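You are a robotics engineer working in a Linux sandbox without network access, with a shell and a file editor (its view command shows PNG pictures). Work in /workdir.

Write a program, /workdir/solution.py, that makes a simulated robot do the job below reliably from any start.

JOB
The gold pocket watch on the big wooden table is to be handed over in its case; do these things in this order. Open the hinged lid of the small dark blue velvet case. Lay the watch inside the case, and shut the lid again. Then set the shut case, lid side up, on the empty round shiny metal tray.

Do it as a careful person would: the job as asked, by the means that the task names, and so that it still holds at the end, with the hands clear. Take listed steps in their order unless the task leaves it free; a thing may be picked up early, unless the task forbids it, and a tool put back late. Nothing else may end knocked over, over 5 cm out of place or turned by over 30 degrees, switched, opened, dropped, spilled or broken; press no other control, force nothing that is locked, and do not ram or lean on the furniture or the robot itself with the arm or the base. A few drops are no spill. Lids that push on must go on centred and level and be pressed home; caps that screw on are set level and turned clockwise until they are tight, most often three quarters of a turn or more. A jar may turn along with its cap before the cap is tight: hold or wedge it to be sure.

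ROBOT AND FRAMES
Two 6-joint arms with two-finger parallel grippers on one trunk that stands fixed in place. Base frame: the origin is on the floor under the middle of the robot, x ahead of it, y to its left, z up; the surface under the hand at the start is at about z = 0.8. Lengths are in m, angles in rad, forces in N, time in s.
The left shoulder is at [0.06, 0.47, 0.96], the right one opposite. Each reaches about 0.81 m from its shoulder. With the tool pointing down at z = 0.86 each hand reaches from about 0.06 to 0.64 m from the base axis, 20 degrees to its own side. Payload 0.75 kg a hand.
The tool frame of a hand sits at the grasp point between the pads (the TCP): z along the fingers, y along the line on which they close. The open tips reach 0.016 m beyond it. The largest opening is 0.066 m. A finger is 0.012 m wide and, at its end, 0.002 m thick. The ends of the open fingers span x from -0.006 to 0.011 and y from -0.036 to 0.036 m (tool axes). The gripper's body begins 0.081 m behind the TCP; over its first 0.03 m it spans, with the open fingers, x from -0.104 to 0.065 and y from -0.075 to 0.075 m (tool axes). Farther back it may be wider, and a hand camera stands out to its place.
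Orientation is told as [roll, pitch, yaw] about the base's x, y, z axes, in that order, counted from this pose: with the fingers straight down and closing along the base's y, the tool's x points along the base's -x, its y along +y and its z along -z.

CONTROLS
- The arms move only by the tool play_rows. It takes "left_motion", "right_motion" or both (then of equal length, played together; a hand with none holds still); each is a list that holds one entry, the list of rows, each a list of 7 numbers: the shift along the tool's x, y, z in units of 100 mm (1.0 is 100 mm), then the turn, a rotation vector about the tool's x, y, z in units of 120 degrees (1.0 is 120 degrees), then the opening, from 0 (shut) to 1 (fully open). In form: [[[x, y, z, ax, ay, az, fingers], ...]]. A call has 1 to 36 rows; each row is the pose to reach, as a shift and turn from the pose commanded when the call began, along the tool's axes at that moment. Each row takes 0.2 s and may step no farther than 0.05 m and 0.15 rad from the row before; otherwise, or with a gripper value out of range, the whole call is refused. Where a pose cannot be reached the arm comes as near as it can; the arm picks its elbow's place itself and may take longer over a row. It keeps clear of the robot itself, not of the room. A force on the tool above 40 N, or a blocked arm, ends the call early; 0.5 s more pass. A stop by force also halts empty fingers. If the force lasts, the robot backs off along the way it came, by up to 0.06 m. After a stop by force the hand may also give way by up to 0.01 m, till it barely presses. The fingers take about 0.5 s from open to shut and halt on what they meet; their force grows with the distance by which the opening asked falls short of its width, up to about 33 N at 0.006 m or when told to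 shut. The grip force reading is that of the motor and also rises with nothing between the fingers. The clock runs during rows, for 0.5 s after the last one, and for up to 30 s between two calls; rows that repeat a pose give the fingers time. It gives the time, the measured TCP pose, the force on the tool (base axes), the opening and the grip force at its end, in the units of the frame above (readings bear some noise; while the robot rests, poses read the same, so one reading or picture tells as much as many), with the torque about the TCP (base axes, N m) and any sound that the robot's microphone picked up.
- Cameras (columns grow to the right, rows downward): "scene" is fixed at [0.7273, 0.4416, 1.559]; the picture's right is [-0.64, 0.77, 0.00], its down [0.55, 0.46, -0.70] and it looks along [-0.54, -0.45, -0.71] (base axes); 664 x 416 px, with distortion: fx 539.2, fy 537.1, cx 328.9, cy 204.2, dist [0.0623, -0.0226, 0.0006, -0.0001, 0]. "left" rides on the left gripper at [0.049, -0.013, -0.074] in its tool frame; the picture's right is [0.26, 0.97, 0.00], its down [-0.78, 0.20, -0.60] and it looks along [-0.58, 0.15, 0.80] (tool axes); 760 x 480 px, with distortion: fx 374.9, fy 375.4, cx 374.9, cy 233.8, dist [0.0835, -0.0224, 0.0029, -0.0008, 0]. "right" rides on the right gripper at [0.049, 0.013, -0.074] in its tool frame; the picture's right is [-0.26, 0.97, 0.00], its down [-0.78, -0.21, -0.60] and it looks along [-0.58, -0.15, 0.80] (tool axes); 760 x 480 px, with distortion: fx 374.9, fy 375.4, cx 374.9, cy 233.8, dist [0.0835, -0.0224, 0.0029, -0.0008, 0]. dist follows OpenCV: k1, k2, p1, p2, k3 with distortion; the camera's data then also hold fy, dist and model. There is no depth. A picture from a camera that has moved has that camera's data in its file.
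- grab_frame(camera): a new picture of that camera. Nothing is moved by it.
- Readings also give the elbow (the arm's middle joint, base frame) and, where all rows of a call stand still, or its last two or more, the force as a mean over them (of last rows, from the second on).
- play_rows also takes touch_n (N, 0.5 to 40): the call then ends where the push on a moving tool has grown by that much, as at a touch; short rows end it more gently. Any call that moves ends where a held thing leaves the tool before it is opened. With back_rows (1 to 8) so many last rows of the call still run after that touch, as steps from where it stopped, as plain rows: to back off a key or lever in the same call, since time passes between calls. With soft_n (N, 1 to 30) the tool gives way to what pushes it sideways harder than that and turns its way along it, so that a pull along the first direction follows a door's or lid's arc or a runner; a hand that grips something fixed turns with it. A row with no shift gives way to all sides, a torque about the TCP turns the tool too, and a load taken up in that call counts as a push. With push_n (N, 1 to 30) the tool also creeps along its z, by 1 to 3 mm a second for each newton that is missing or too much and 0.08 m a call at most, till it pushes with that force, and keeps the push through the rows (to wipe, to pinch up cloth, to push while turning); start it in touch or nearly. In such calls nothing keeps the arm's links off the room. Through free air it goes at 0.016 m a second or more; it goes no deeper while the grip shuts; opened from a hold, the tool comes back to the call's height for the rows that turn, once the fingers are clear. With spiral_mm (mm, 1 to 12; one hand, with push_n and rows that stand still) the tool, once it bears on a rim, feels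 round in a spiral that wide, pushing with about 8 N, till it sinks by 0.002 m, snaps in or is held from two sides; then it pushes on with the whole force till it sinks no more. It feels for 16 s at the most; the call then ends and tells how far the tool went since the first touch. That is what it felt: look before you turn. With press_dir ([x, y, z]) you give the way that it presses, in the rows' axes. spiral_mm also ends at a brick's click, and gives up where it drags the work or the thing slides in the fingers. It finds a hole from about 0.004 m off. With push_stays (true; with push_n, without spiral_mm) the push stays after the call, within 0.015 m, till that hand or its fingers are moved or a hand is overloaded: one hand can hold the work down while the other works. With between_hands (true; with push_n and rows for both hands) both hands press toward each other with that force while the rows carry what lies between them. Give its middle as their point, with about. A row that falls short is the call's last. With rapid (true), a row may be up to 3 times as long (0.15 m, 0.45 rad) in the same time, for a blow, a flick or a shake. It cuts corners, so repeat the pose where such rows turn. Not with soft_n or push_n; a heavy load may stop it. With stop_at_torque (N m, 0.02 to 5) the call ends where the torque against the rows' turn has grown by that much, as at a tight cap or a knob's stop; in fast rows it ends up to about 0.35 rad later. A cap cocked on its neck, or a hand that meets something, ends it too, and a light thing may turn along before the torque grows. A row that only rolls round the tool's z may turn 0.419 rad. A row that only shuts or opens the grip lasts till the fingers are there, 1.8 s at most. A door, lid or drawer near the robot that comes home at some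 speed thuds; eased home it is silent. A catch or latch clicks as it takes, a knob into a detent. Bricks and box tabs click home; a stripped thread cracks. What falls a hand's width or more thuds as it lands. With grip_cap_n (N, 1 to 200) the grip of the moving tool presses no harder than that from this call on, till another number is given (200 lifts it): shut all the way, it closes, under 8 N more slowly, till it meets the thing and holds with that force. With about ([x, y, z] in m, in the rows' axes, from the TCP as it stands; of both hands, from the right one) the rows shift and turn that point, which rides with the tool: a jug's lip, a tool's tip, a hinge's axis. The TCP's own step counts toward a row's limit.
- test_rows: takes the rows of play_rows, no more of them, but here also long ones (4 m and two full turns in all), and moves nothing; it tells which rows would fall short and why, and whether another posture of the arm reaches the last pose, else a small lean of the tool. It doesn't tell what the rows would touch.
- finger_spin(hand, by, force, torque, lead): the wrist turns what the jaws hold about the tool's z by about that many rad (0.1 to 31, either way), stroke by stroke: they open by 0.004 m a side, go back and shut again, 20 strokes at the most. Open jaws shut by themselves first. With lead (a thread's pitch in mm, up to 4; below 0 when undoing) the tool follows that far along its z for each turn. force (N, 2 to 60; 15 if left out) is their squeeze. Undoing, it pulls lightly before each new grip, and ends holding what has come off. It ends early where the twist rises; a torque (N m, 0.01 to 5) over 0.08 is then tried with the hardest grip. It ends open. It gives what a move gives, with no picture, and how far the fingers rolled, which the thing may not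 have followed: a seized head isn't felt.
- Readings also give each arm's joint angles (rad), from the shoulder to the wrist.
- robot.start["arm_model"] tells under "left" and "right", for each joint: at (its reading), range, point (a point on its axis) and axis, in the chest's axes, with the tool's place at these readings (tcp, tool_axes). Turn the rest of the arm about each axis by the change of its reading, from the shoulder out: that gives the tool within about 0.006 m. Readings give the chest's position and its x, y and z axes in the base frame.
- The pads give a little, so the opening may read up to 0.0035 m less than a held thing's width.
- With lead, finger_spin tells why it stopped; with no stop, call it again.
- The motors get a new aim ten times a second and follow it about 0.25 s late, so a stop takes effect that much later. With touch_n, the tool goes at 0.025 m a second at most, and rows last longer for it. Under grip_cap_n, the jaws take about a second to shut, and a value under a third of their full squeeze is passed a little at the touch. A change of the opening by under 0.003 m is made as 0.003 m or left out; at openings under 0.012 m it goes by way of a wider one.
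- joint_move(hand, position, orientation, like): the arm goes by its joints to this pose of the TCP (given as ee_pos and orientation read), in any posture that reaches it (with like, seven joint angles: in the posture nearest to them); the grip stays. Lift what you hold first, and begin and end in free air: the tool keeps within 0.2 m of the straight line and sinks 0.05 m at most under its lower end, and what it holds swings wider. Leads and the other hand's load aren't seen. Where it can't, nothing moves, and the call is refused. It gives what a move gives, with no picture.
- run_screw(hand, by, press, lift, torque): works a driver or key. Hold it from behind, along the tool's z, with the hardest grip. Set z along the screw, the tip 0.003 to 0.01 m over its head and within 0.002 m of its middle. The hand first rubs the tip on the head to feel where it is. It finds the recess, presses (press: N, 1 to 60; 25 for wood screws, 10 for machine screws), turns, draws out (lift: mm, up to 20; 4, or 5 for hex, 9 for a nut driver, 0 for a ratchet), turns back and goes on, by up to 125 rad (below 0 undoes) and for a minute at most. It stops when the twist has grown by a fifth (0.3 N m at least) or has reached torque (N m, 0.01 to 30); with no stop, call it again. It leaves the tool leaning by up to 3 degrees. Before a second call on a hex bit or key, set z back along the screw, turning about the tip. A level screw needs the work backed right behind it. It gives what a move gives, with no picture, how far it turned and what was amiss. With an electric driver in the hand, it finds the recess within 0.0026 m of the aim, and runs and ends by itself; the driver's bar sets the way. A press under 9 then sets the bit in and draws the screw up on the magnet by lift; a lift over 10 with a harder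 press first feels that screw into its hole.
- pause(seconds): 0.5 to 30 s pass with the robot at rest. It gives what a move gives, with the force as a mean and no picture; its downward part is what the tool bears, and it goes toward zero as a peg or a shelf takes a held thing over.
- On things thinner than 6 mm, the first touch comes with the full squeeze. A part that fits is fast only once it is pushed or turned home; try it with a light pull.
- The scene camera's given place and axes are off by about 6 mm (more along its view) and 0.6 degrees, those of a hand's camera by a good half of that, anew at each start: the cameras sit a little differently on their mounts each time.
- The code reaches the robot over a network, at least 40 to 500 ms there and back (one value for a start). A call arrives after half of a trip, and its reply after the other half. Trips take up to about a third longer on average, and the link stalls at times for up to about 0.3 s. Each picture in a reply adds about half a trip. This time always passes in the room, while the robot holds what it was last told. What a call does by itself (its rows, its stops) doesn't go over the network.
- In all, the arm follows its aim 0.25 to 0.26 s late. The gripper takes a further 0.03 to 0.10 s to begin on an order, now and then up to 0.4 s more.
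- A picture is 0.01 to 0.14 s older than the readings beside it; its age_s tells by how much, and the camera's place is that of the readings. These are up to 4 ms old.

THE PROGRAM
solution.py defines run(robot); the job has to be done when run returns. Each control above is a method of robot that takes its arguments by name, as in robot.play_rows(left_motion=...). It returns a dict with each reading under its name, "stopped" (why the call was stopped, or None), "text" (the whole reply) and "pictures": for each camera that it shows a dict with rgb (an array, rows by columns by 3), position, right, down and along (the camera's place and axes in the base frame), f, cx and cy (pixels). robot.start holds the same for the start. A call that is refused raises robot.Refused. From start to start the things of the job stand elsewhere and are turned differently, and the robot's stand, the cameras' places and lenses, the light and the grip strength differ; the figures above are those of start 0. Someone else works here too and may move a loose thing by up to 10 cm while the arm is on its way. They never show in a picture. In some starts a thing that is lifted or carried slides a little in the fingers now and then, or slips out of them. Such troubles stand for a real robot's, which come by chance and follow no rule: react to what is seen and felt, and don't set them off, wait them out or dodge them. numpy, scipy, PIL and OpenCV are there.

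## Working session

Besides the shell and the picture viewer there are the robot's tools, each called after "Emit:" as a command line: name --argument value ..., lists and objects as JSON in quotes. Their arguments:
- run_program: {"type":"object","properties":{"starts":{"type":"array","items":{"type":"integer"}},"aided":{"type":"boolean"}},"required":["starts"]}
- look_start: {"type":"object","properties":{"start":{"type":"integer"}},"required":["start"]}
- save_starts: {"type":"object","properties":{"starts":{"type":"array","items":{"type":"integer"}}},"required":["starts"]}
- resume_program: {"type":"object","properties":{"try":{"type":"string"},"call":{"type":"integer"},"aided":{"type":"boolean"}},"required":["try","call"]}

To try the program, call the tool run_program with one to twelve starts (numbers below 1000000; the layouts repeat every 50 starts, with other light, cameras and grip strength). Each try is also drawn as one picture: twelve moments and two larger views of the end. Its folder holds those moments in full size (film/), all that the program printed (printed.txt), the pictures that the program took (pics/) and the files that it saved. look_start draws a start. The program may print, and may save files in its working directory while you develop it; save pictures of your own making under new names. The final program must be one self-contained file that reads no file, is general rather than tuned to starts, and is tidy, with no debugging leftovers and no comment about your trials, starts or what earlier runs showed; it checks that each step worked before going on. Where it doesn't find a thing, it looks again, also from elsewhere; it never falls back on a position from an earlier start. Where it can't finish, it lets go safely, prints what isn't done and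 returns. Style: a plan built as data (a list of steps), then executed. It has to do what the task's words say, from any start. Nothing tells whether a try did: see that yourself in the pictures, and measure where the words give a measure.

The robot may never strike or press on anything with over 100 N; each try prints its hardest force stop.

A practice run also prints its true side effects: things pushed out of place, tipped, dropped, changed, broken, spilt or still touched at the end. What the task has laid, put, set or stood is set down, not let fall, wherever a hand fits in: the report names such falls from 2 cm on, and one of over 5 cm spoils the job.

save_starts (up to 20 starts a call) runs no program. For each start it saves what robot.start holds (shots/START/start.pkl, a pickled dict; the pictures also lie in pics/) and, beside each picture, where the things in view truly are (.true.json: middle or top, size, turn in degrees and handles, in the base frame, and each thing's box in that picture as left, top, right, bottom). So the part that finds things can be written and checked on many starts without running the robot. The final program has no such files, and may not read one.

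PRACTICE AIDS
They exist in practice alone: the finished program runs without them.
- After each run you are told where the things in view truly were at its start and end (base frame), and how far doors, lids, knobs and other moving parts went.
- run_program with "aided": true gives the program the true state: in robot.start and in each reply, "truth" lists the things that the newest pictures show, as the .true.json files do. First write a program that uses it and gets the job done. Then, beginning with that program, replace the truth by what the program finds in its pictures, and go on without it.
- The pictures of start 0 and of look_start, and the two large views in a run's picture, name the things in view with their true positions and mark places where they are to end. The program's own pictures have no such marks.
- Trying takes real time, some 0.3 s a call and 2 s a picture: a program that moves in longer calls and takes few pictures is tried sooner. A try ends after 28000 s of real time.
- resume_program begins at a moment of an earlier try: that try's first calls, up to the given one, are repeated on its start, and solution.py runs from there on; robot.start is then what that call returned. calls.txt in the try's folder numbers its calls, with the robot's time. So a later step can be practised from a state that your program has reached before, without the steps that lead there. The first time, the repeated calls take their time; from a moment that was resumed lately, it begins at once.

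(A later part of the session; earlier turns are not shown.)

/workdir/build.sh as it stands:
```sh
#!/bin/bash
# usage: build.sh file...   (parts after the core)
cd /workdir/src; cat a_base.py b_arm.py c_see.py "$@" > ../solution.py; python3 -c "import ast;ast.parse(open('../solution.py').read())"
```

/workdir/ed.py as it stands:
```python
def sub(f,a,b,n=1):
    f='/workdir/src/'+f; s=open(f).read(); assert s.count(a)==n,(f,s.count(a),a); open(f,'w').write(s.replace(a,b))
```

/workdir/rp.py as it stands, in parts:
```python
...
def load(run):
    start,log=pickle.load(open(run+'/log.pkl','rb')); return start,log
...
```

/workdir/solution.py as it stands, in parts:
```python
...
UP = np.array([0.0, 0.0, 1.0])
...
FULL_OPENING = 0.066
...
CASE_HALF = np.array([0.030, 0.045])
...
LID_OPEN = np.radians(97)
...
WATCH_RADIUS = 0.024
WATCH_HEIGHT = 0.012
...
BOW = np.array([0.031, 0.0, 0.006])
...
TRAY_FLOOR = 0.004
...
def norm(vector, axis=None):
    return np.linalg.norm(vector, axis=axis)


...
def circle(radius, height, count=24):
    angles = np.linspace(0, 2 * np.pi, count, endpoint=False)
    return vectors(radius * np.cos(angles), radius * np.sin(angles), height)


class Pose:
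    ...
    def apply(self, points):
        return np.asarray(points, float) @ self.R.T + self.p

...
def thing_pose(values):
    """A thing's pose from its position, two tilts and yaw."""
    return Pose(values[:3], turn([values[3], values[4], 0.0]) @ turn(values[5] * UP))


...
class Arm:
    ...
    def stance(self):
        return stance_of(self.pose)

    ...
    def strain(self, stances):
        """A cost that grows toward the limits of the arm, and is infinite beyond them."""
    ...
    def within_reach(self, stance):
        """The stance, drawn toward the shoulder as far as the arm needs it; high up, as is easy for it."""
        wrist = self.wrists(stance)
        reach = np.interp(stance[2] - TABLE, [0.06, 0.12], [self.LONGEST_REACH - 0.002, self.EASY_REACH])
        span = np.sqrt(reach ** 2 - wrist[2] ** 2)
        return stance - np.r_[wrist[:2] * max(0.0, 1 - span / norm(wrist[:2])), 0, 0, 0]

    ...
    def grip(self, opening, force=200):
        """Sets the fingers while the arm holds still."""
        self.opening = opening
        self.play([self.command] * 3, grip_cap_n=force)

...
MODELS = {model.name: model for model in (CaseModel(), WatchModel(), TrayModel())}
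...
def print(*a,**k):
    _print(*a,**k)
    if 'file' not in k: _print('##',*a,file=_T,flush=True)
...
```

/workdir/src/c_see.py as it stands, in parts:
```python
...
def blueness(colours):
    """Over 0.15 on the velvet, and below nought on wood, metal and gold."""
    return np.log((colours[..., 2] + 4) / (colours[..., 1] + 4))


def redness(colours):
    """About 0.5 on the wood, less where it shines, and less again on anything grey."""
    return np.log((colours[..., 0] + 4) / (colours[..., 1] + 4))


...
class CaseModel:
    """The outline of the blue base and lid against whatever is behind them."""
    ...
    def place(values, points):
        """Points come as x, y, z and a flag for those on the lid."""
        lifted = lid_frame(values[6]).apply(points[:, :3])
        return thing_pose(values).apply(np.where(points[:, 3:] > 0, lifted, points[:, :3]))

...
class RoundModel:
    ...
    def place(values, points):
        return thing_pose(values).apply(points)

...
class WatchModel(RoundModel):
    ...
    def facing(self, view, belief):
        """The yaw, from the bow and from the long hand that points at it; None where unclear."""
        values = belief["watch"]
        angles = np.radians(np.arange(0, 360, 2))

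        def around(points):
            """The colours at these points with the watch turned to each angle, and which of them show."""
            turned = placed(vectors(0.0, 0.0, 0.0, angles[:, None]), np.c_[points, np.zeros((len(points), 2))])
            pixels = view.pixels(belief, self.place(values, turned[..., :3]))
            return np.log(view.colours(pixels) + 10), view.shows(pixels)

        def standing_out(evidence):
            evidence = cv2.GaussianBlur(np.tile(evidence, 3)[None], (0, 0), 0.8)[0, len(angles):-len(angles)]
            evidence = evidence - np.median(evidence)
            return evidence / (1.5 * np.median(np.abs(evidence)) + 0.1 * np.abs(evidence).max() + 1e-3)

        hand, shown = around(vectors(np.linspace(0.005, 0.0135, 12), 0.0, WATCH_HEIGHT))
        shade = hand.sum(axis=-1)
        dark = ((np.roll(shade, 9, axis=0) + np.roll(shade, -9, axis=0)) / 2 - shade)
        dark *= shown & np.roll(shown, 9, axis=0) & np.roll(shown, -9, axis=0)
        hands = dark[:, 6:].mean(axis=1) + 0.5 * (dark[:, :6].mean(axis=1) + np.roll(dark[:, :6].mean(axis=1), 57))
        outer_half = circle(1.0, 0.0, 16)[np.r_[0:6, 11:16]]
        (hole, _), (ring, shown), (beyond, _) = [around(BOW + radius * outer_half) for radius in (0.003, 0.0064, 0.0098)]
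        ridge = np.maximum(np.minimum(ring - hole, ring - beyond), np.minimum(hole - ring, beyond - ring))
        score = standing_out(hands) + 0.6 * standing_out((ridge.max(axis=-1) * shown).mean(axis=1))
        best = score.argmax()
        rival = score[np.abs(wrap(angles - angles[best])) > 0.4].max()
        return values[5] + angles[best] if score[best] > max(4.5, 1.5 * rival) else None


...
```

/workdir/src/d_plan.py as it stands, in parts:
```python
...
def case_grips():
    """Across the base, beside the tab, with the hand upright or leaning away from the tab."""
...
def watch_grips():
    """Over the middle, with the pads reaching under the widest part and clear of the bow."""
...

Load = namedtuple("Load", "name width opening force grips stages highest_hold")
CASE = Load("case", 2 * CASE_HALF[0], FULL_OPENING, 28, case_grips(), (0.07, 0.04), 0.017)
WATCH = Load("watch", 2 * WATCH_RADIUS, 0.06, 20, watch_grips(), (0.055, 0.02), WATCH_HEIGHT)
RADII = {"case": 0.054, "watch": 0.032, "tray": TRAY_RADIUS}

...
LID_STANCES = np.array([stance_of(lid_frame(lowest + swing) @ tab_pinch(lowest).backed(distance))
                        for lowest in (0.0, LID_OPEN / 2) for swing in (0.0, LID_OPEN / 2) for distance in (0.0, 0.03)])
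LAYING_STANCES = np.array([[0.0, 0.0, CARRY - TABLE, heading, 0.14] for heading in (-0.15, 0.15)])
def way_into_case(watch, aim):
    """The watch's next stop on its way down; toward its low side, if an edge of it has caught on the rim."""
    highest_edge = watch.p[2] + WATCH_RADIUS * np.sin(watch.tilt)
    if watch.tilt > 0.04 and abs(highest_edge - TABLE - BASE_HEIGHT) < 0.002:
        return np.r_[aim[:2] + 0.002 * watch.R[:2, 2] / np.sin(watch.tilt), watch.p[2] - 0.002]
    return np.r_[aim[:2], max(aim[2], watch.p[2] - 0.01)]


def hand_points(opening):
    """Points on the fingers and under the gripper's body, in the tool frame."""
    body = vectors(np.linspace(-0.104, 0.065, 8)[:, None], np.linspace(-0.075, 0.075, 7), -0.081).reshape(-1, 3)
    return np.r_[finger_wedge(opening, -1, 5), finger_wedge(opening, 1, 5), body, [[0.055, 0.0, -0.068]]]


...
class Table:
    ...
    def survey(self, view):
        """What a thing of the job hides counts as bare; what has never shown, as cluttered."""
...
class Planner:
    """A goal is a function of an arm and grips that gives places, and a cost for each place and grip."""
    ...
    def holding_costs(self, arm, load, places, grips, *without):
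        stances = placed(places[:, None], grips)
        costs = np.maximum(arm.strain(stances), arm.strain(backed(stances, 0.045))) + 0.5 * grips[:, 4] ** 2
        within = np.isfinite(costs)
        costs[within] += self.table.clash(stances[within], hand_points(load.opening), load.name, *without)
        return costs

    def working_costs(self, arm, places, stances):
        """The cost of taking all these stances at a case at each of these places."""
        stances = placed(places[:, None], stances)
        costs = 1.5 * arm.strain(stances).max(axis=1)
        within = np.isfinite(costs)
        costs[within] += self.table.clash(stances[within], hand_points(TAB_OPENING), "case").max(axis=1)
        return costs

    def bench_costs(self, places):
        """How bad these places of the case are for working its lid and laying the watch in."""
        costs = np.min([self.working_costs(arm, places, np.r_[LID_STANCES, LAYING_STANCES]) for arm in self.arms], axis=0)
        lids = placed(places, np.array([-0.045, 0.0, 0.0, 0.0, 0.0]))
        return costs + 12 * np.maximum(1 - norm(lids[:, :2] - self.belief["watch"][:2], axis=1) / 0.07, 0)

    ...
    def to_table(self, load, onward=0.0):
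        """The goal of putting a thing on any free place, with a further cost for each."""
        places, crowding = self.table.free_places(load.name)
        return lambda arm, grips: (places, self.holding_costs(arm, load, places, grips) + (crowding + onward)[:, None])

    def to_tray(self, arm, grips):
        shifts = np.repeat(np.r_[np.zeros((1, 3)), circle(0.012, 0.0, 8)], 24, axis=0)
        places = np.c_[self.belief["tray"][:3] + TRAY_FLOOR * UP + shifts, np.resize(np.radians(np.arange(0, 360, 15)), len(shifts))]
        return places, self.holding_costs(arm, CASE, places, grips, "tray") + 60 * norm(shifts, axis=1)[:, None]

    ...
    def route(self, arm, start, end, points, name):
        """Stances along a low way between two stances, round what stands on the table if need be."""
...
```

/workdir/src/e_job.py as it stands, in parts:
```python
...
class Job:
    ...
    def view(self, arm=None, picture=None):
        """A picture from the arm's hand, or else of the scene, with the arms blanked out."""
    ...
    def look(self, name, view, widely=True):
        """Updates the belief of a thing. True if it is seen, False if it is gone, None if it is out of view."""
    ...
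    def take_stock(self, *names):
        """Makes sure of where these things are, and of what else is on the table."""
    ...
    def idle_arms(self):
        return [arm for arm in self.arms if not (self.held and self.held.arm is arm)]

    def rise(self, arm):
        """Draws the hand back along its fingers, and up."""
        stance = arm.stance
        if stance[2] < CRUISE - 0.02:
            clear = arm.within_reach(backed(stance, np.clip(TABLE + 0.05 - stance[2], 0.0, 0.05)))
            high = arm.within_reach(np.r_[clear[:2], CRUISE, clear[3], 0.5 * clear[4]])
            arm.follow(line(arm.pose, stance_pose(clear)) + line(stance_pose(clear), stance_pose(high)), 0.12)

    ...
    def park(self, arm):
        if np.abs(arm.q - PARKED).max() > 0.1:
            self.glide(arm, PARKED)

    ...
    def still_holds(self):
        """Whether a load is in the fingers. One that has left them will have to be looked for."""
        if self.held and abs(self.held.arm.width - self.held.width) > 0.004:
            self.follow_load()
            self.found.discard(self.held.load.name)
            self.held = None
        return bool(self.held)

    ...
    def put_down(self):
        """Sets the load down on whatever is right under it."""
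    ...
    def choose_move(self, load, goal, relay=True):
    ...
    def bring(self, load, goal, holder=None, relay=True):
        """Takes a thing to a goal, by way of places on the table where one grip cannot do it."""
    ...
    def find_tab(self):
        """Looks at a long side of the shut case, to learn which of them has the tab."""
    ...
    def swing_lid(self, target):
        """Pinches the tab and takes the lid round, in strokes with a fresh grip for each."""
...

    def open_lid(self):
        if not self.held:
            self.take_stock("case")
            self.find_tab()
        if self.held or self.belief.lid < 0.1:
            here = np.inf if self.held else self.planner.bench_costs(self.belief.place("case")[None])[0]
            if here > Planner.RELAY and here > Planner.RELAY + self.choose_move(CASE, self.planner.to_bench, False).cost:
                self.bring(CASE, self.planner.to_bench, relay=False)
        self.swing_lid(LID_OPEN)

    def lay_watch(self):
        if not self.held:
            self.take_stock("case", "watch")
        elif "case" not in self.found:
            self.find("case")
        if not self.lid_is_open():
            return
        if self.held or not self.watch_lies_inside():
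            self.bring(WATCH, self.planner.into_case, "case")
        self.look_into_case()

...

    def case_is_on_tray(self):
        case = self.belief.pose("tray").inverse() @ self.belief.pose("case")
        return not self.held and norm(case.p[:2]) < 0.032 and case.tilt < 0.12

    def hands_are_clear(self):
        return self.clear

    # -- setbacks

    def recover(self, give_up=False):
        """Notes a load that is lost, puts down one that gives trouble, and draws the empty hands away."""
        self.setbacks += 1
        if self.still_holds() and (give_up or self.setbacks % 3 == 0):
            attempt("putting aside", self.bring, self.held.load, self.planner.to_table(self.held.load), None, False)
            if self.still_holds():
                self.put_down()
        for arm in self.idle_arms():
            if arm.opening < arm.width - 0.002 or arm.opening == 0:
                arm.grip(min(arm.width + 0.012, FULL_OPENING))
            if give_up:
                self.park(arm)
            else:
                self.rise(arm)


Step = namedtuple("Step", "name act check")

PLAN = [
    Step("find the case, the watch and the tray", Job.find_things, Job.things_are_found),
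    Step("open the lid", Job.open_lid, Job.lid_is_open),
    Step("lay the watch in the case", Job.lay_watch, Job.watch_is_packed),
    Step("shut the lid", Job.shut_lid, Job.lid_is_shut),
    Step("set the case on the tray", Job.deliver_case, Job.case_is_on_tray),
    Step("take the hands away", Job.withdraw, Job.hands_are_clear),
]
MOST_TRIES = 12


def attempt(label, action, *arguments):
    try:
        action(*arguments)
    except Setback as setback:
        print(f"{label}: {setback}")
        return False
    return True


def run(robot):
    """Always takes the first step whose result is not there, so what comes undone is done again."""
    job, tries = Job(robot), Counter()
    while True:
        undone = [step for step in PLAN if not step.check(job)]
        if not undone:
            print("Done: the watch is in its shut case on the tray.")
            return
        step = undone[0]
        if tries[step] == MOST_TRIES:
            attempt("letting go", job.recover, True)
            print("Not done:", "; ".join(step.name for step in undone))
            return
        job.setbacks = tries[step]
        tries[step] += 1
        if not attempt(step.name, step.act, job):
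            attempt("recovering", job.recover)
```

View /workdir/v/a.png

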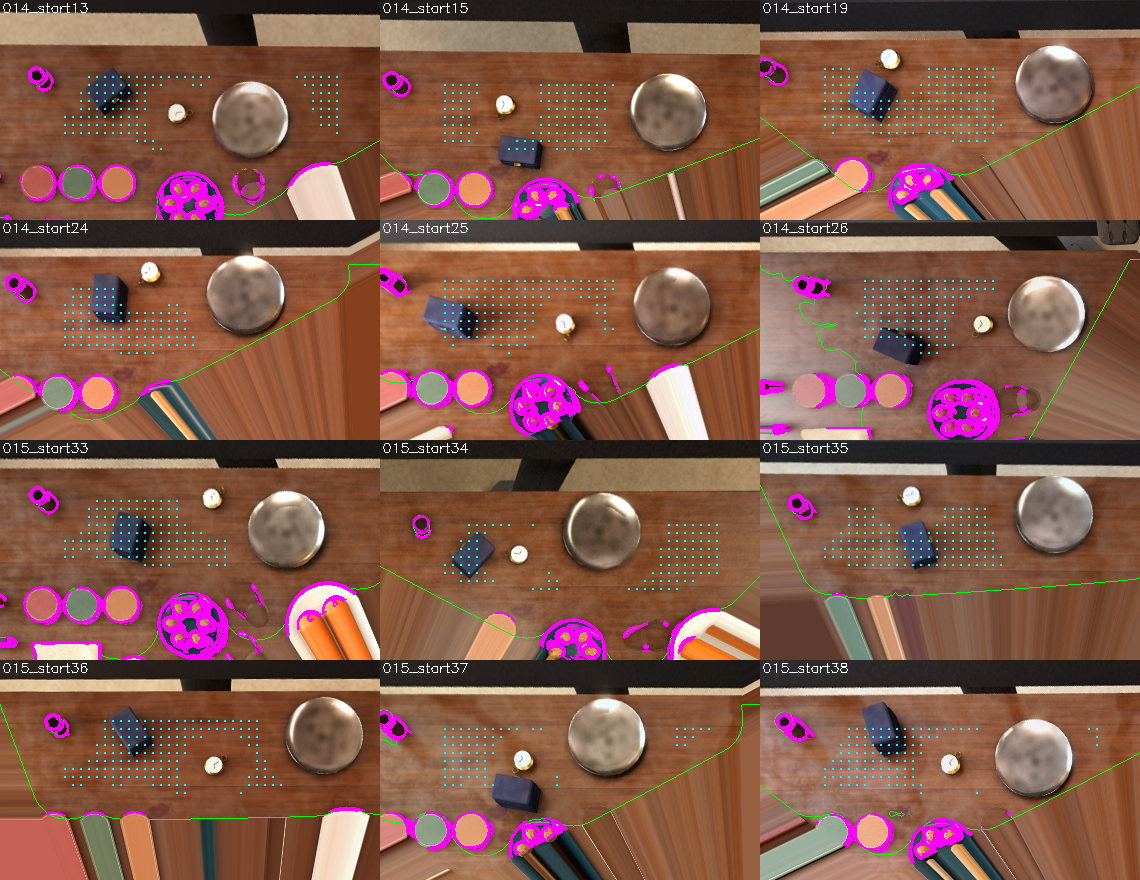

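```bash
cd /workdir; ./build.sh d_plan.py e_job.py; awk 'length>120{print FILENAME":"FNR": "length": "$0}' src/a_base.py src/b_arm.py src/c_see.py src/d_plan.py src/e_job.py; python3 - <<'E'
import ast,re
s=open('solution.py').read(); t=ast.parse(s)
names=set()
for n in ast.walk(t):
    if isinstance(n,(ast.FunctionDef,ast.ClassDef)): names.add(n.name)
    if isinstance(n,ast.Name) and isinstance(n.ctx,ast.Store): names.add(n.id)
    if isinstance(n,ast.Attribute) and isinstance(n.ctx,ast.Store): names.add(n.attr)
    if isinstance(n,ast.arg): names.add(n.arg)
loads={n.id for n in ast.walk(t) if isinstance(n,ast.Name) and isinstance(n.ctx,ast.Load)}|{n.attr for n in ast.walk(t) if isinstance(n,ast.Attribute) and isinstance(n.ctx,ast.Load)}
print(sorted(names-loads))
for f in ast.walk(t):
    if isinstance(f,ast.FunctionDef):
        L={n.id for n in ast.walk(f) if isinstance(n,ast.Name) and isinstance(n.ctx,ast.Load)}
        St={n.id for n in ast.walk(f) if isinstance(n,ast.Name) and isinstance(n.ctx,ast.Store)}|{a.arg for a in f.args.args}
        if St-L-{'_','self'}: print(f.name,St-L-{'_','self'})
E
wc solution.py; python3 -m pyflakes solution.py; python3 -m pycodestyle --max-line-length=120 solution.py | head
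```

```text
src/c_see.py:431: 121:         (hole, _), (ring, shown), (beyond, _) = [around(BOW + radius * outer_half) for radius in (0.003, 0.0064, 0.0098)]
src/d_plan.py:100: 121:         wooden = (redness(colours) > 0.2) & (redness(colours) + 0.6 * blueness(colours) > 0.07) & (blueness(colours) < 0)
src/d_plan.py:184: 122:         costs = np.min([self.working_costs(arm, places, np.r_[LID_STANCES, LAYING_STANCES]) for arm in self.arms], axis=0)
src/d_plan.py:199: 133:         places = np.c_[self.belief["tray"][:3] + TRAY_FLOOR * UP + shifts, np.resize(np.radians(np.arange(0, 360, 15)), len(shifts))]
src/d_plan.py:210: 136:         costs = self.holding_costs(arm, WATCH, places, grips, "case") + np.where((twist < 0.42) & (grips[:, 4] > 0.03), awkward, np.inf)
src/d_plan.py:260: 127:         paths = np.concatenate([corners[:, [k]] + share[k:] * (corners[:, [k + 1]] - corners[:, [k]]) for k in (0, 1)], axis=1)
src/e_job.py:290: 123:         underside = grasp.apply(np.r_[circle(0.03, 0.0, 8), BOW[None] * 1.2] if load is WATCH else CaseModel.BASE[:300:15])
src/e_job.py:291: 127:         path = self.planner.route(arm, arm.stance, arm.within_reach(end), np.r_[hand_points(load.width), underside], load.name)
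src/e_job.py:457: 121:             if here > Planner.RELAY and here > Planner.RELAY + self.choose_move(CASE, self.planner.to_bench, False).cost:
src/e_job.py:474: 123:         arm = min(self.arms, key=lambda arm: arm.strain(arm.within_reach(stance)) + 20 * norm(arm.stance[:3] - stance[:3]))
['_', '__getitem__', '__init__', '__matmul__']
needed_share {'view'}
facing {'belief', 'view'}
needed_share {'belief', 'view'}
 1907  9962 89631 solution.py
python3.13: No module named pyflakes
python3.13: No module named pycodestyle
```

```bash
cd /workdir; python3 - <<'E'
from ed import sub
sub('c_see.py','''        outer_half = circle(1.0, 0.0, 16)[np.r_[0:6, 11:16]]
        (hole, _), (ring, shown), (beyond, _) = [around(BOW + radius * outer_half) for radius in (0.003, 0.0064, 0.0098)]
''','''        arc = circle(1.0, 0.0, 16)[np.r_[0:6, 11:16]]
        (hole, _), (ring, shown), (beyond, _) = [around(BOW + radius * arc) for radius in (0.003, 0.0064, 0.0098)]
''')
sub('d_plan.py','''        wooden = (redness(colours) > 0.2) & (redness(colours) + 0.6 * blueness(colours) > 0.07) & (blueness(colours) < 0)
''','''        red, blue = redness(colours), blueness(colours)
        wooden = (red > 0.2) & (red + 0.6 * blue > 0.07) & (blue < 0)
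''')
sub('d_plan.py','''        costs = np.min([self.working_costs(arm, places, np.r_[LID_STANCES, LAYING_STANCES]) for arm in self.arms], axis=0)
''','''        stances = np.r_[LID_STANCES, LAYING_STANCES]
        costs = np.min([self.working_costs(arm, places, stances) for arm in self.arms], axis=0)
''')
sub('d_plan.py','''        shifts = np.repeat(np.r_[np.zeros((1, 3)), circle(0.012, 0.0, 8)], 24, axis=0)
        places = np.c_[self.belief["tray"][:3] + TRAY_FLOOR * UP + shifts, np.resize(np.radians(np.arange(0, 360, 15)), len(shifts))]
''','''        yaws = np.radians(np.arange(0, 360, 15))
        shifts = np.repeat(np.r_[np.zeros((1, 3)), circle(0.012, 0.0, 8)], len(yaws), axis=0)
        places = np.c_[self.belief["tray"][:3] + TRAY_FLOOR * UP + shifts, np.resize(yaws, len(shifts))]
''')
sub('d_plan.py','''        costs = self.holding_costs(arm, WATCH, places, grips, "case") + np.where((twist < 0.42) & (grips[:, 4] > 0.03), awkward, np.inf)
''','''        awkward[(twist >= 0.42) | (grips[:, 4] <= 0.03)] = np.inf
        costs = awkward + self.holding_costs(arm, WATCH, places, grips, "case")
''')
sub('d_plan.py','''        paths = np.concatenate([corners[:, [k]] + share[k:] * (corners[:, [k + 1]] - corners[:, [k]]) for k in (0, 1)], axis=1)
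''','''        legs = np.diff(corners, axis=1)
        paths = np.concatenate([corners[:, [k]] + share[k:] * legs[:, [k]] for k in (0, 1)], axis=1)
''')
sub('e_job.py','''        underside = grasp.apply(np.r_[circle(0.03, 0.0, 8), BOW[None] * 1.2] if load is WATCH else CaseModel.BASE[:300:15])
        path = self.planner.route(arm, arm.stance, arm.within_reach(end), np.r_[hand_points(load.width), underside], load.name)
''','''        points = np.r_[hand_points(load.width), grasp.apply(load.outline)]
        path = self.planner.route(arm, arm.stance, arm.within_reach(end), points, load.name)
''')
sub('d_plan.py','''Load = namedtuple("Load", "name width opening force grips stages highest_hold")
CASE = Load("case", 2 * CASE_HALF[0], FULL_OPENING, 28, case_grips(), (0.07, 0.04), 0.017)
WATCH = Load("watch", 2 * WATCH_RADIUS, 0.06, 20, watch_grips(), (0.055, 0.02), WATCH_HEIGHT)
''','''# The stages are heights at which the hand stops to look; the highest hold is that of the fingertips on the load.
Load = namedtuple("Load", "name width opening force grips stages highest_hold outline")
CASE = Load("case", width=2 * CASE_HALF[0], opening=FULL_OPENING, force=28, grips=case_grips(),
            stages=(0.07, 0.04), highest_hold=0.017, outline=CaseModel.BASE[:300:15])
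WATCH = Load("watch", width=2 * WATCH_RADIUS, opening=0.06, force=20, grips=watch_grips(),
             stages=(0.055, 0.02), highest_hold=WATCH_HEIGHT, outline=np.r_[circle(0.03, 0.0, 8), [1.2 * BOW]])
''')
sub('e_job.py','''            here = np.inf if self.held else self.planner.bench_costs(self.belief.place("case")[None])[0]
            if here > Planner.RELAY and here > Planner.RELAY + self.choose_move(CASE, self.planner.to_bench, False).cost:
''','''            here = np.inf if self.held else self.planner.bench_costs(self.belief.place("case")[None])[0]
            gain = here - Planner.RELAY
            if gain > 0 and gain > self.choose_move(CASE, self.planner.to_bench, relay=False).cost:
''')
sub('e_job.py','''    def open_lid(self):
''','''    def open_lid(self):
        """The shut case is first moved, if the lid cannot well be worked where it stands."""
''')
sub('e_job.py','''        arm = min(self.arms, key=lambda arm: arm.strain(arm.within_reach(stance)) + 20 * norm(arm.stance[:3] - stance[:3]))
''','''        costs = [arm.strain(arm.within_reach(stance)) + 20 * norm(arm.stance[:3] - stance[:3]) for arm in self.arms]
        arm = self.arms[int(np.argmin(costs))]
''')
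sub('e_job.py','''    try:
        action(*arguments)
    except Setback as setback:
''','''    """Tells whether an action went through. A picture whose fit cannot be worked out is a setback, too."""
    try:
        action(*arguments)
    except (Setback, np.linalg.LinAlgError, cv2.error) as setback:
''')
E
./build.sh d_plan.py e_job.py; awk 'length>120' solution.py; ./build.sh d_plan.py e_job.py z_dev.py; python3 t5.py 30
```

```text
10 [(33, ['case BAD e22 y-1 [-3.88653566e-06]']), (39, ['nomount right'])]
```

```bash
cd /workdir; python3 - <<'E'
from ed import sub
s=open('src/e_job.py').read()
a=s.index('    def open_lid(self):'); b=s.index('    def lay_watch(self):')
s=s[:a]+'''    def open_lid(self):
        if not self.held:
            self.take_stock("case")
            self.find_tab()
        if self.held or (self.belief.lid < 0.1 and self.case_stands_badly()):
            self.bring(CASE, self.planner.to_bench, relay=False)
        self.swing_lid(LID_OPEN)

    def case_stands_badly(self):
        """Whether the lid would be so much easier to work elsewhere that the case is worth moving."""
        gain = self.planner.bench_costs(self.belief.place("case")[None])[0] - Planner.RELAY
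        return gain > 0 and gain > self.choose_move(CASE, self.planner.to_bench, relay=False).cost

'''+s[b:]
a=s.index('    # -- setbacks')
s=s[:a]+'''    # -- setbacks

    def take_step(self, step):
        if self.still_holds() and self.held.load is not step.load:
            self.put_aside()
        step.act(self)

    def put_aside(self):
        """Sets the load on a free place of the table, or failing that, right where it is."""
        attempt("putting aside", self.bring, self.held.load, self.planner.to_table(self.held.load), None, False)
        if self.still_holds():
            self.put_down()

    def recover(self, give_up=False):
        """Notes a load that is lost, puts down one that gives trouble, and draws the empty hands away."""
        self.setbacks += 1
        if self.still_holds() and (give_up or self.setbacks % 3 == 0):
            self.put_aside()
        for arm in self.idle_arms():
            if arm.opening < arm.width - 0.002 or arm.opening == 0:
                arm.grip(min(arm.width + 0.012, FULL_OPENING))
            if give_up:
                self.park(arm)
            else:
                self.rise(arm)


# ---------------------------------------------------------------- the plan

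# A step has a name, the thing that it may carry, what it does, and the check of its result.
Step = namedtuple("Step", "name load act check")

PLAN = [
    Step("find the case, the watch and the tray", None, Job.find_things, Job.things_are_found),
    Step("open the lid", CASE, Job.open_lid, Job.lid_is_open),
    Step("lay the watch in the case", WATCH, Job.lay_watch, Job.watch_is_packed),
    Step("shut the lid", None, Job.shut_lid, Job.lid_is_shut),
    Step("set the case on the tray", CASE, Job.deliver_case, Job.case_is_on_tray),
    Step("take the hands away", None, Job.withdraw, Job.hands_are_clear),
]
'''+s[s.index('MOST_TRIES = 12'):]
s=s.replace('attempt(step.name, step.act, job)','attempt(step.name, job.take_step, step)').replace('if tries[step] ==','if tries[step.name] ==').replace('job.setbacks = tries[step]','job.setbacks = tries[step.name]').replace('tries[step] += 1','tries[step.name] += 1')
open('src/e_job.py','w').write(s)
E
./build.sh d_plan.py e_job.py z_dev.py; tail -32 src/e_job.py; python3 - <<'E'
import pickle,numpy as np
exec(open('/workdir/solution.py').read().split('# ---- DEV')[0])
class R: start=pickle.load(open('/workdir/shots/3/start.pkl','rb'))
j=Job(R); v=j.view(None,R.start['pictures']['scene'])
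for n in MODELS: j.look(n,v)
j.table.survey(v); print(j.case_stands_badly(), j.choose_move(CASE,j.planner.to_tray)[::3], j.choose_move(WATCH,j.planner.into_case)[::3], j.choose_move(WATCH,j.planner.to_table(WATCH),False)[::3])
print(way_into_case(thing_pose([.3,0,.8201,0,-.077,0]),np.array([.299,0,.805])),way_into_case(thing_pose([.3,0,.827,0,0,0]),np.array([.299,0,.805])))
E
```

```text
    Step("take the hands away", None, Job.withdraw, Job.hands_are_clear),
]
MOST_TRIES = 12


def attempt(label, action, *arguments):
    """Tells whether an action went through. A picture whose fit cannot be worked out is a setback, too."""
    try:
        action(*arguments)
    except (Setback, np.linalg.LinAlgError, cv2.error) as setback:
        print(f"{label}: {setback}")
        return False
    return True


def run(robot):
    """Always takes the first step whose result is not there, so what comes undone is done again."""
    job, tries = Job(robot), Counter()
    while True:
        undone = [step for step in PLAN if not step.check(job)]
        if not undone:
            print("Done: the watch is in its shut case on the tray.")
            return
        step = undone[0]
        if tries[step.name] == MOST_TRIES:
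            attempt("letting go", job.recover, True)
            print("Not done:", "; ".join(step.name for step in undone))
            return
        job.setbacks = tries[step.name]
        tries[step.name] += 1
        if not attempt(step.name, job.take_step, step):
            attempt("recovering", job.recover)
True (np.float64(1.7526997287335082), array([0.41720136, 0.04874114, 0.80400422, 5.23598776])) (np.float64(1.0018745714693202), array([ 0.39478557, -0.23409839,  0.80601709,  0.64736582])) (np.float64(0.26102968026092116), array([ 0.3       , -0.08      ,  0.8       ,  1.74532925]))
[0.297  0.     0.8181] [0.299 0.    0.817]
```

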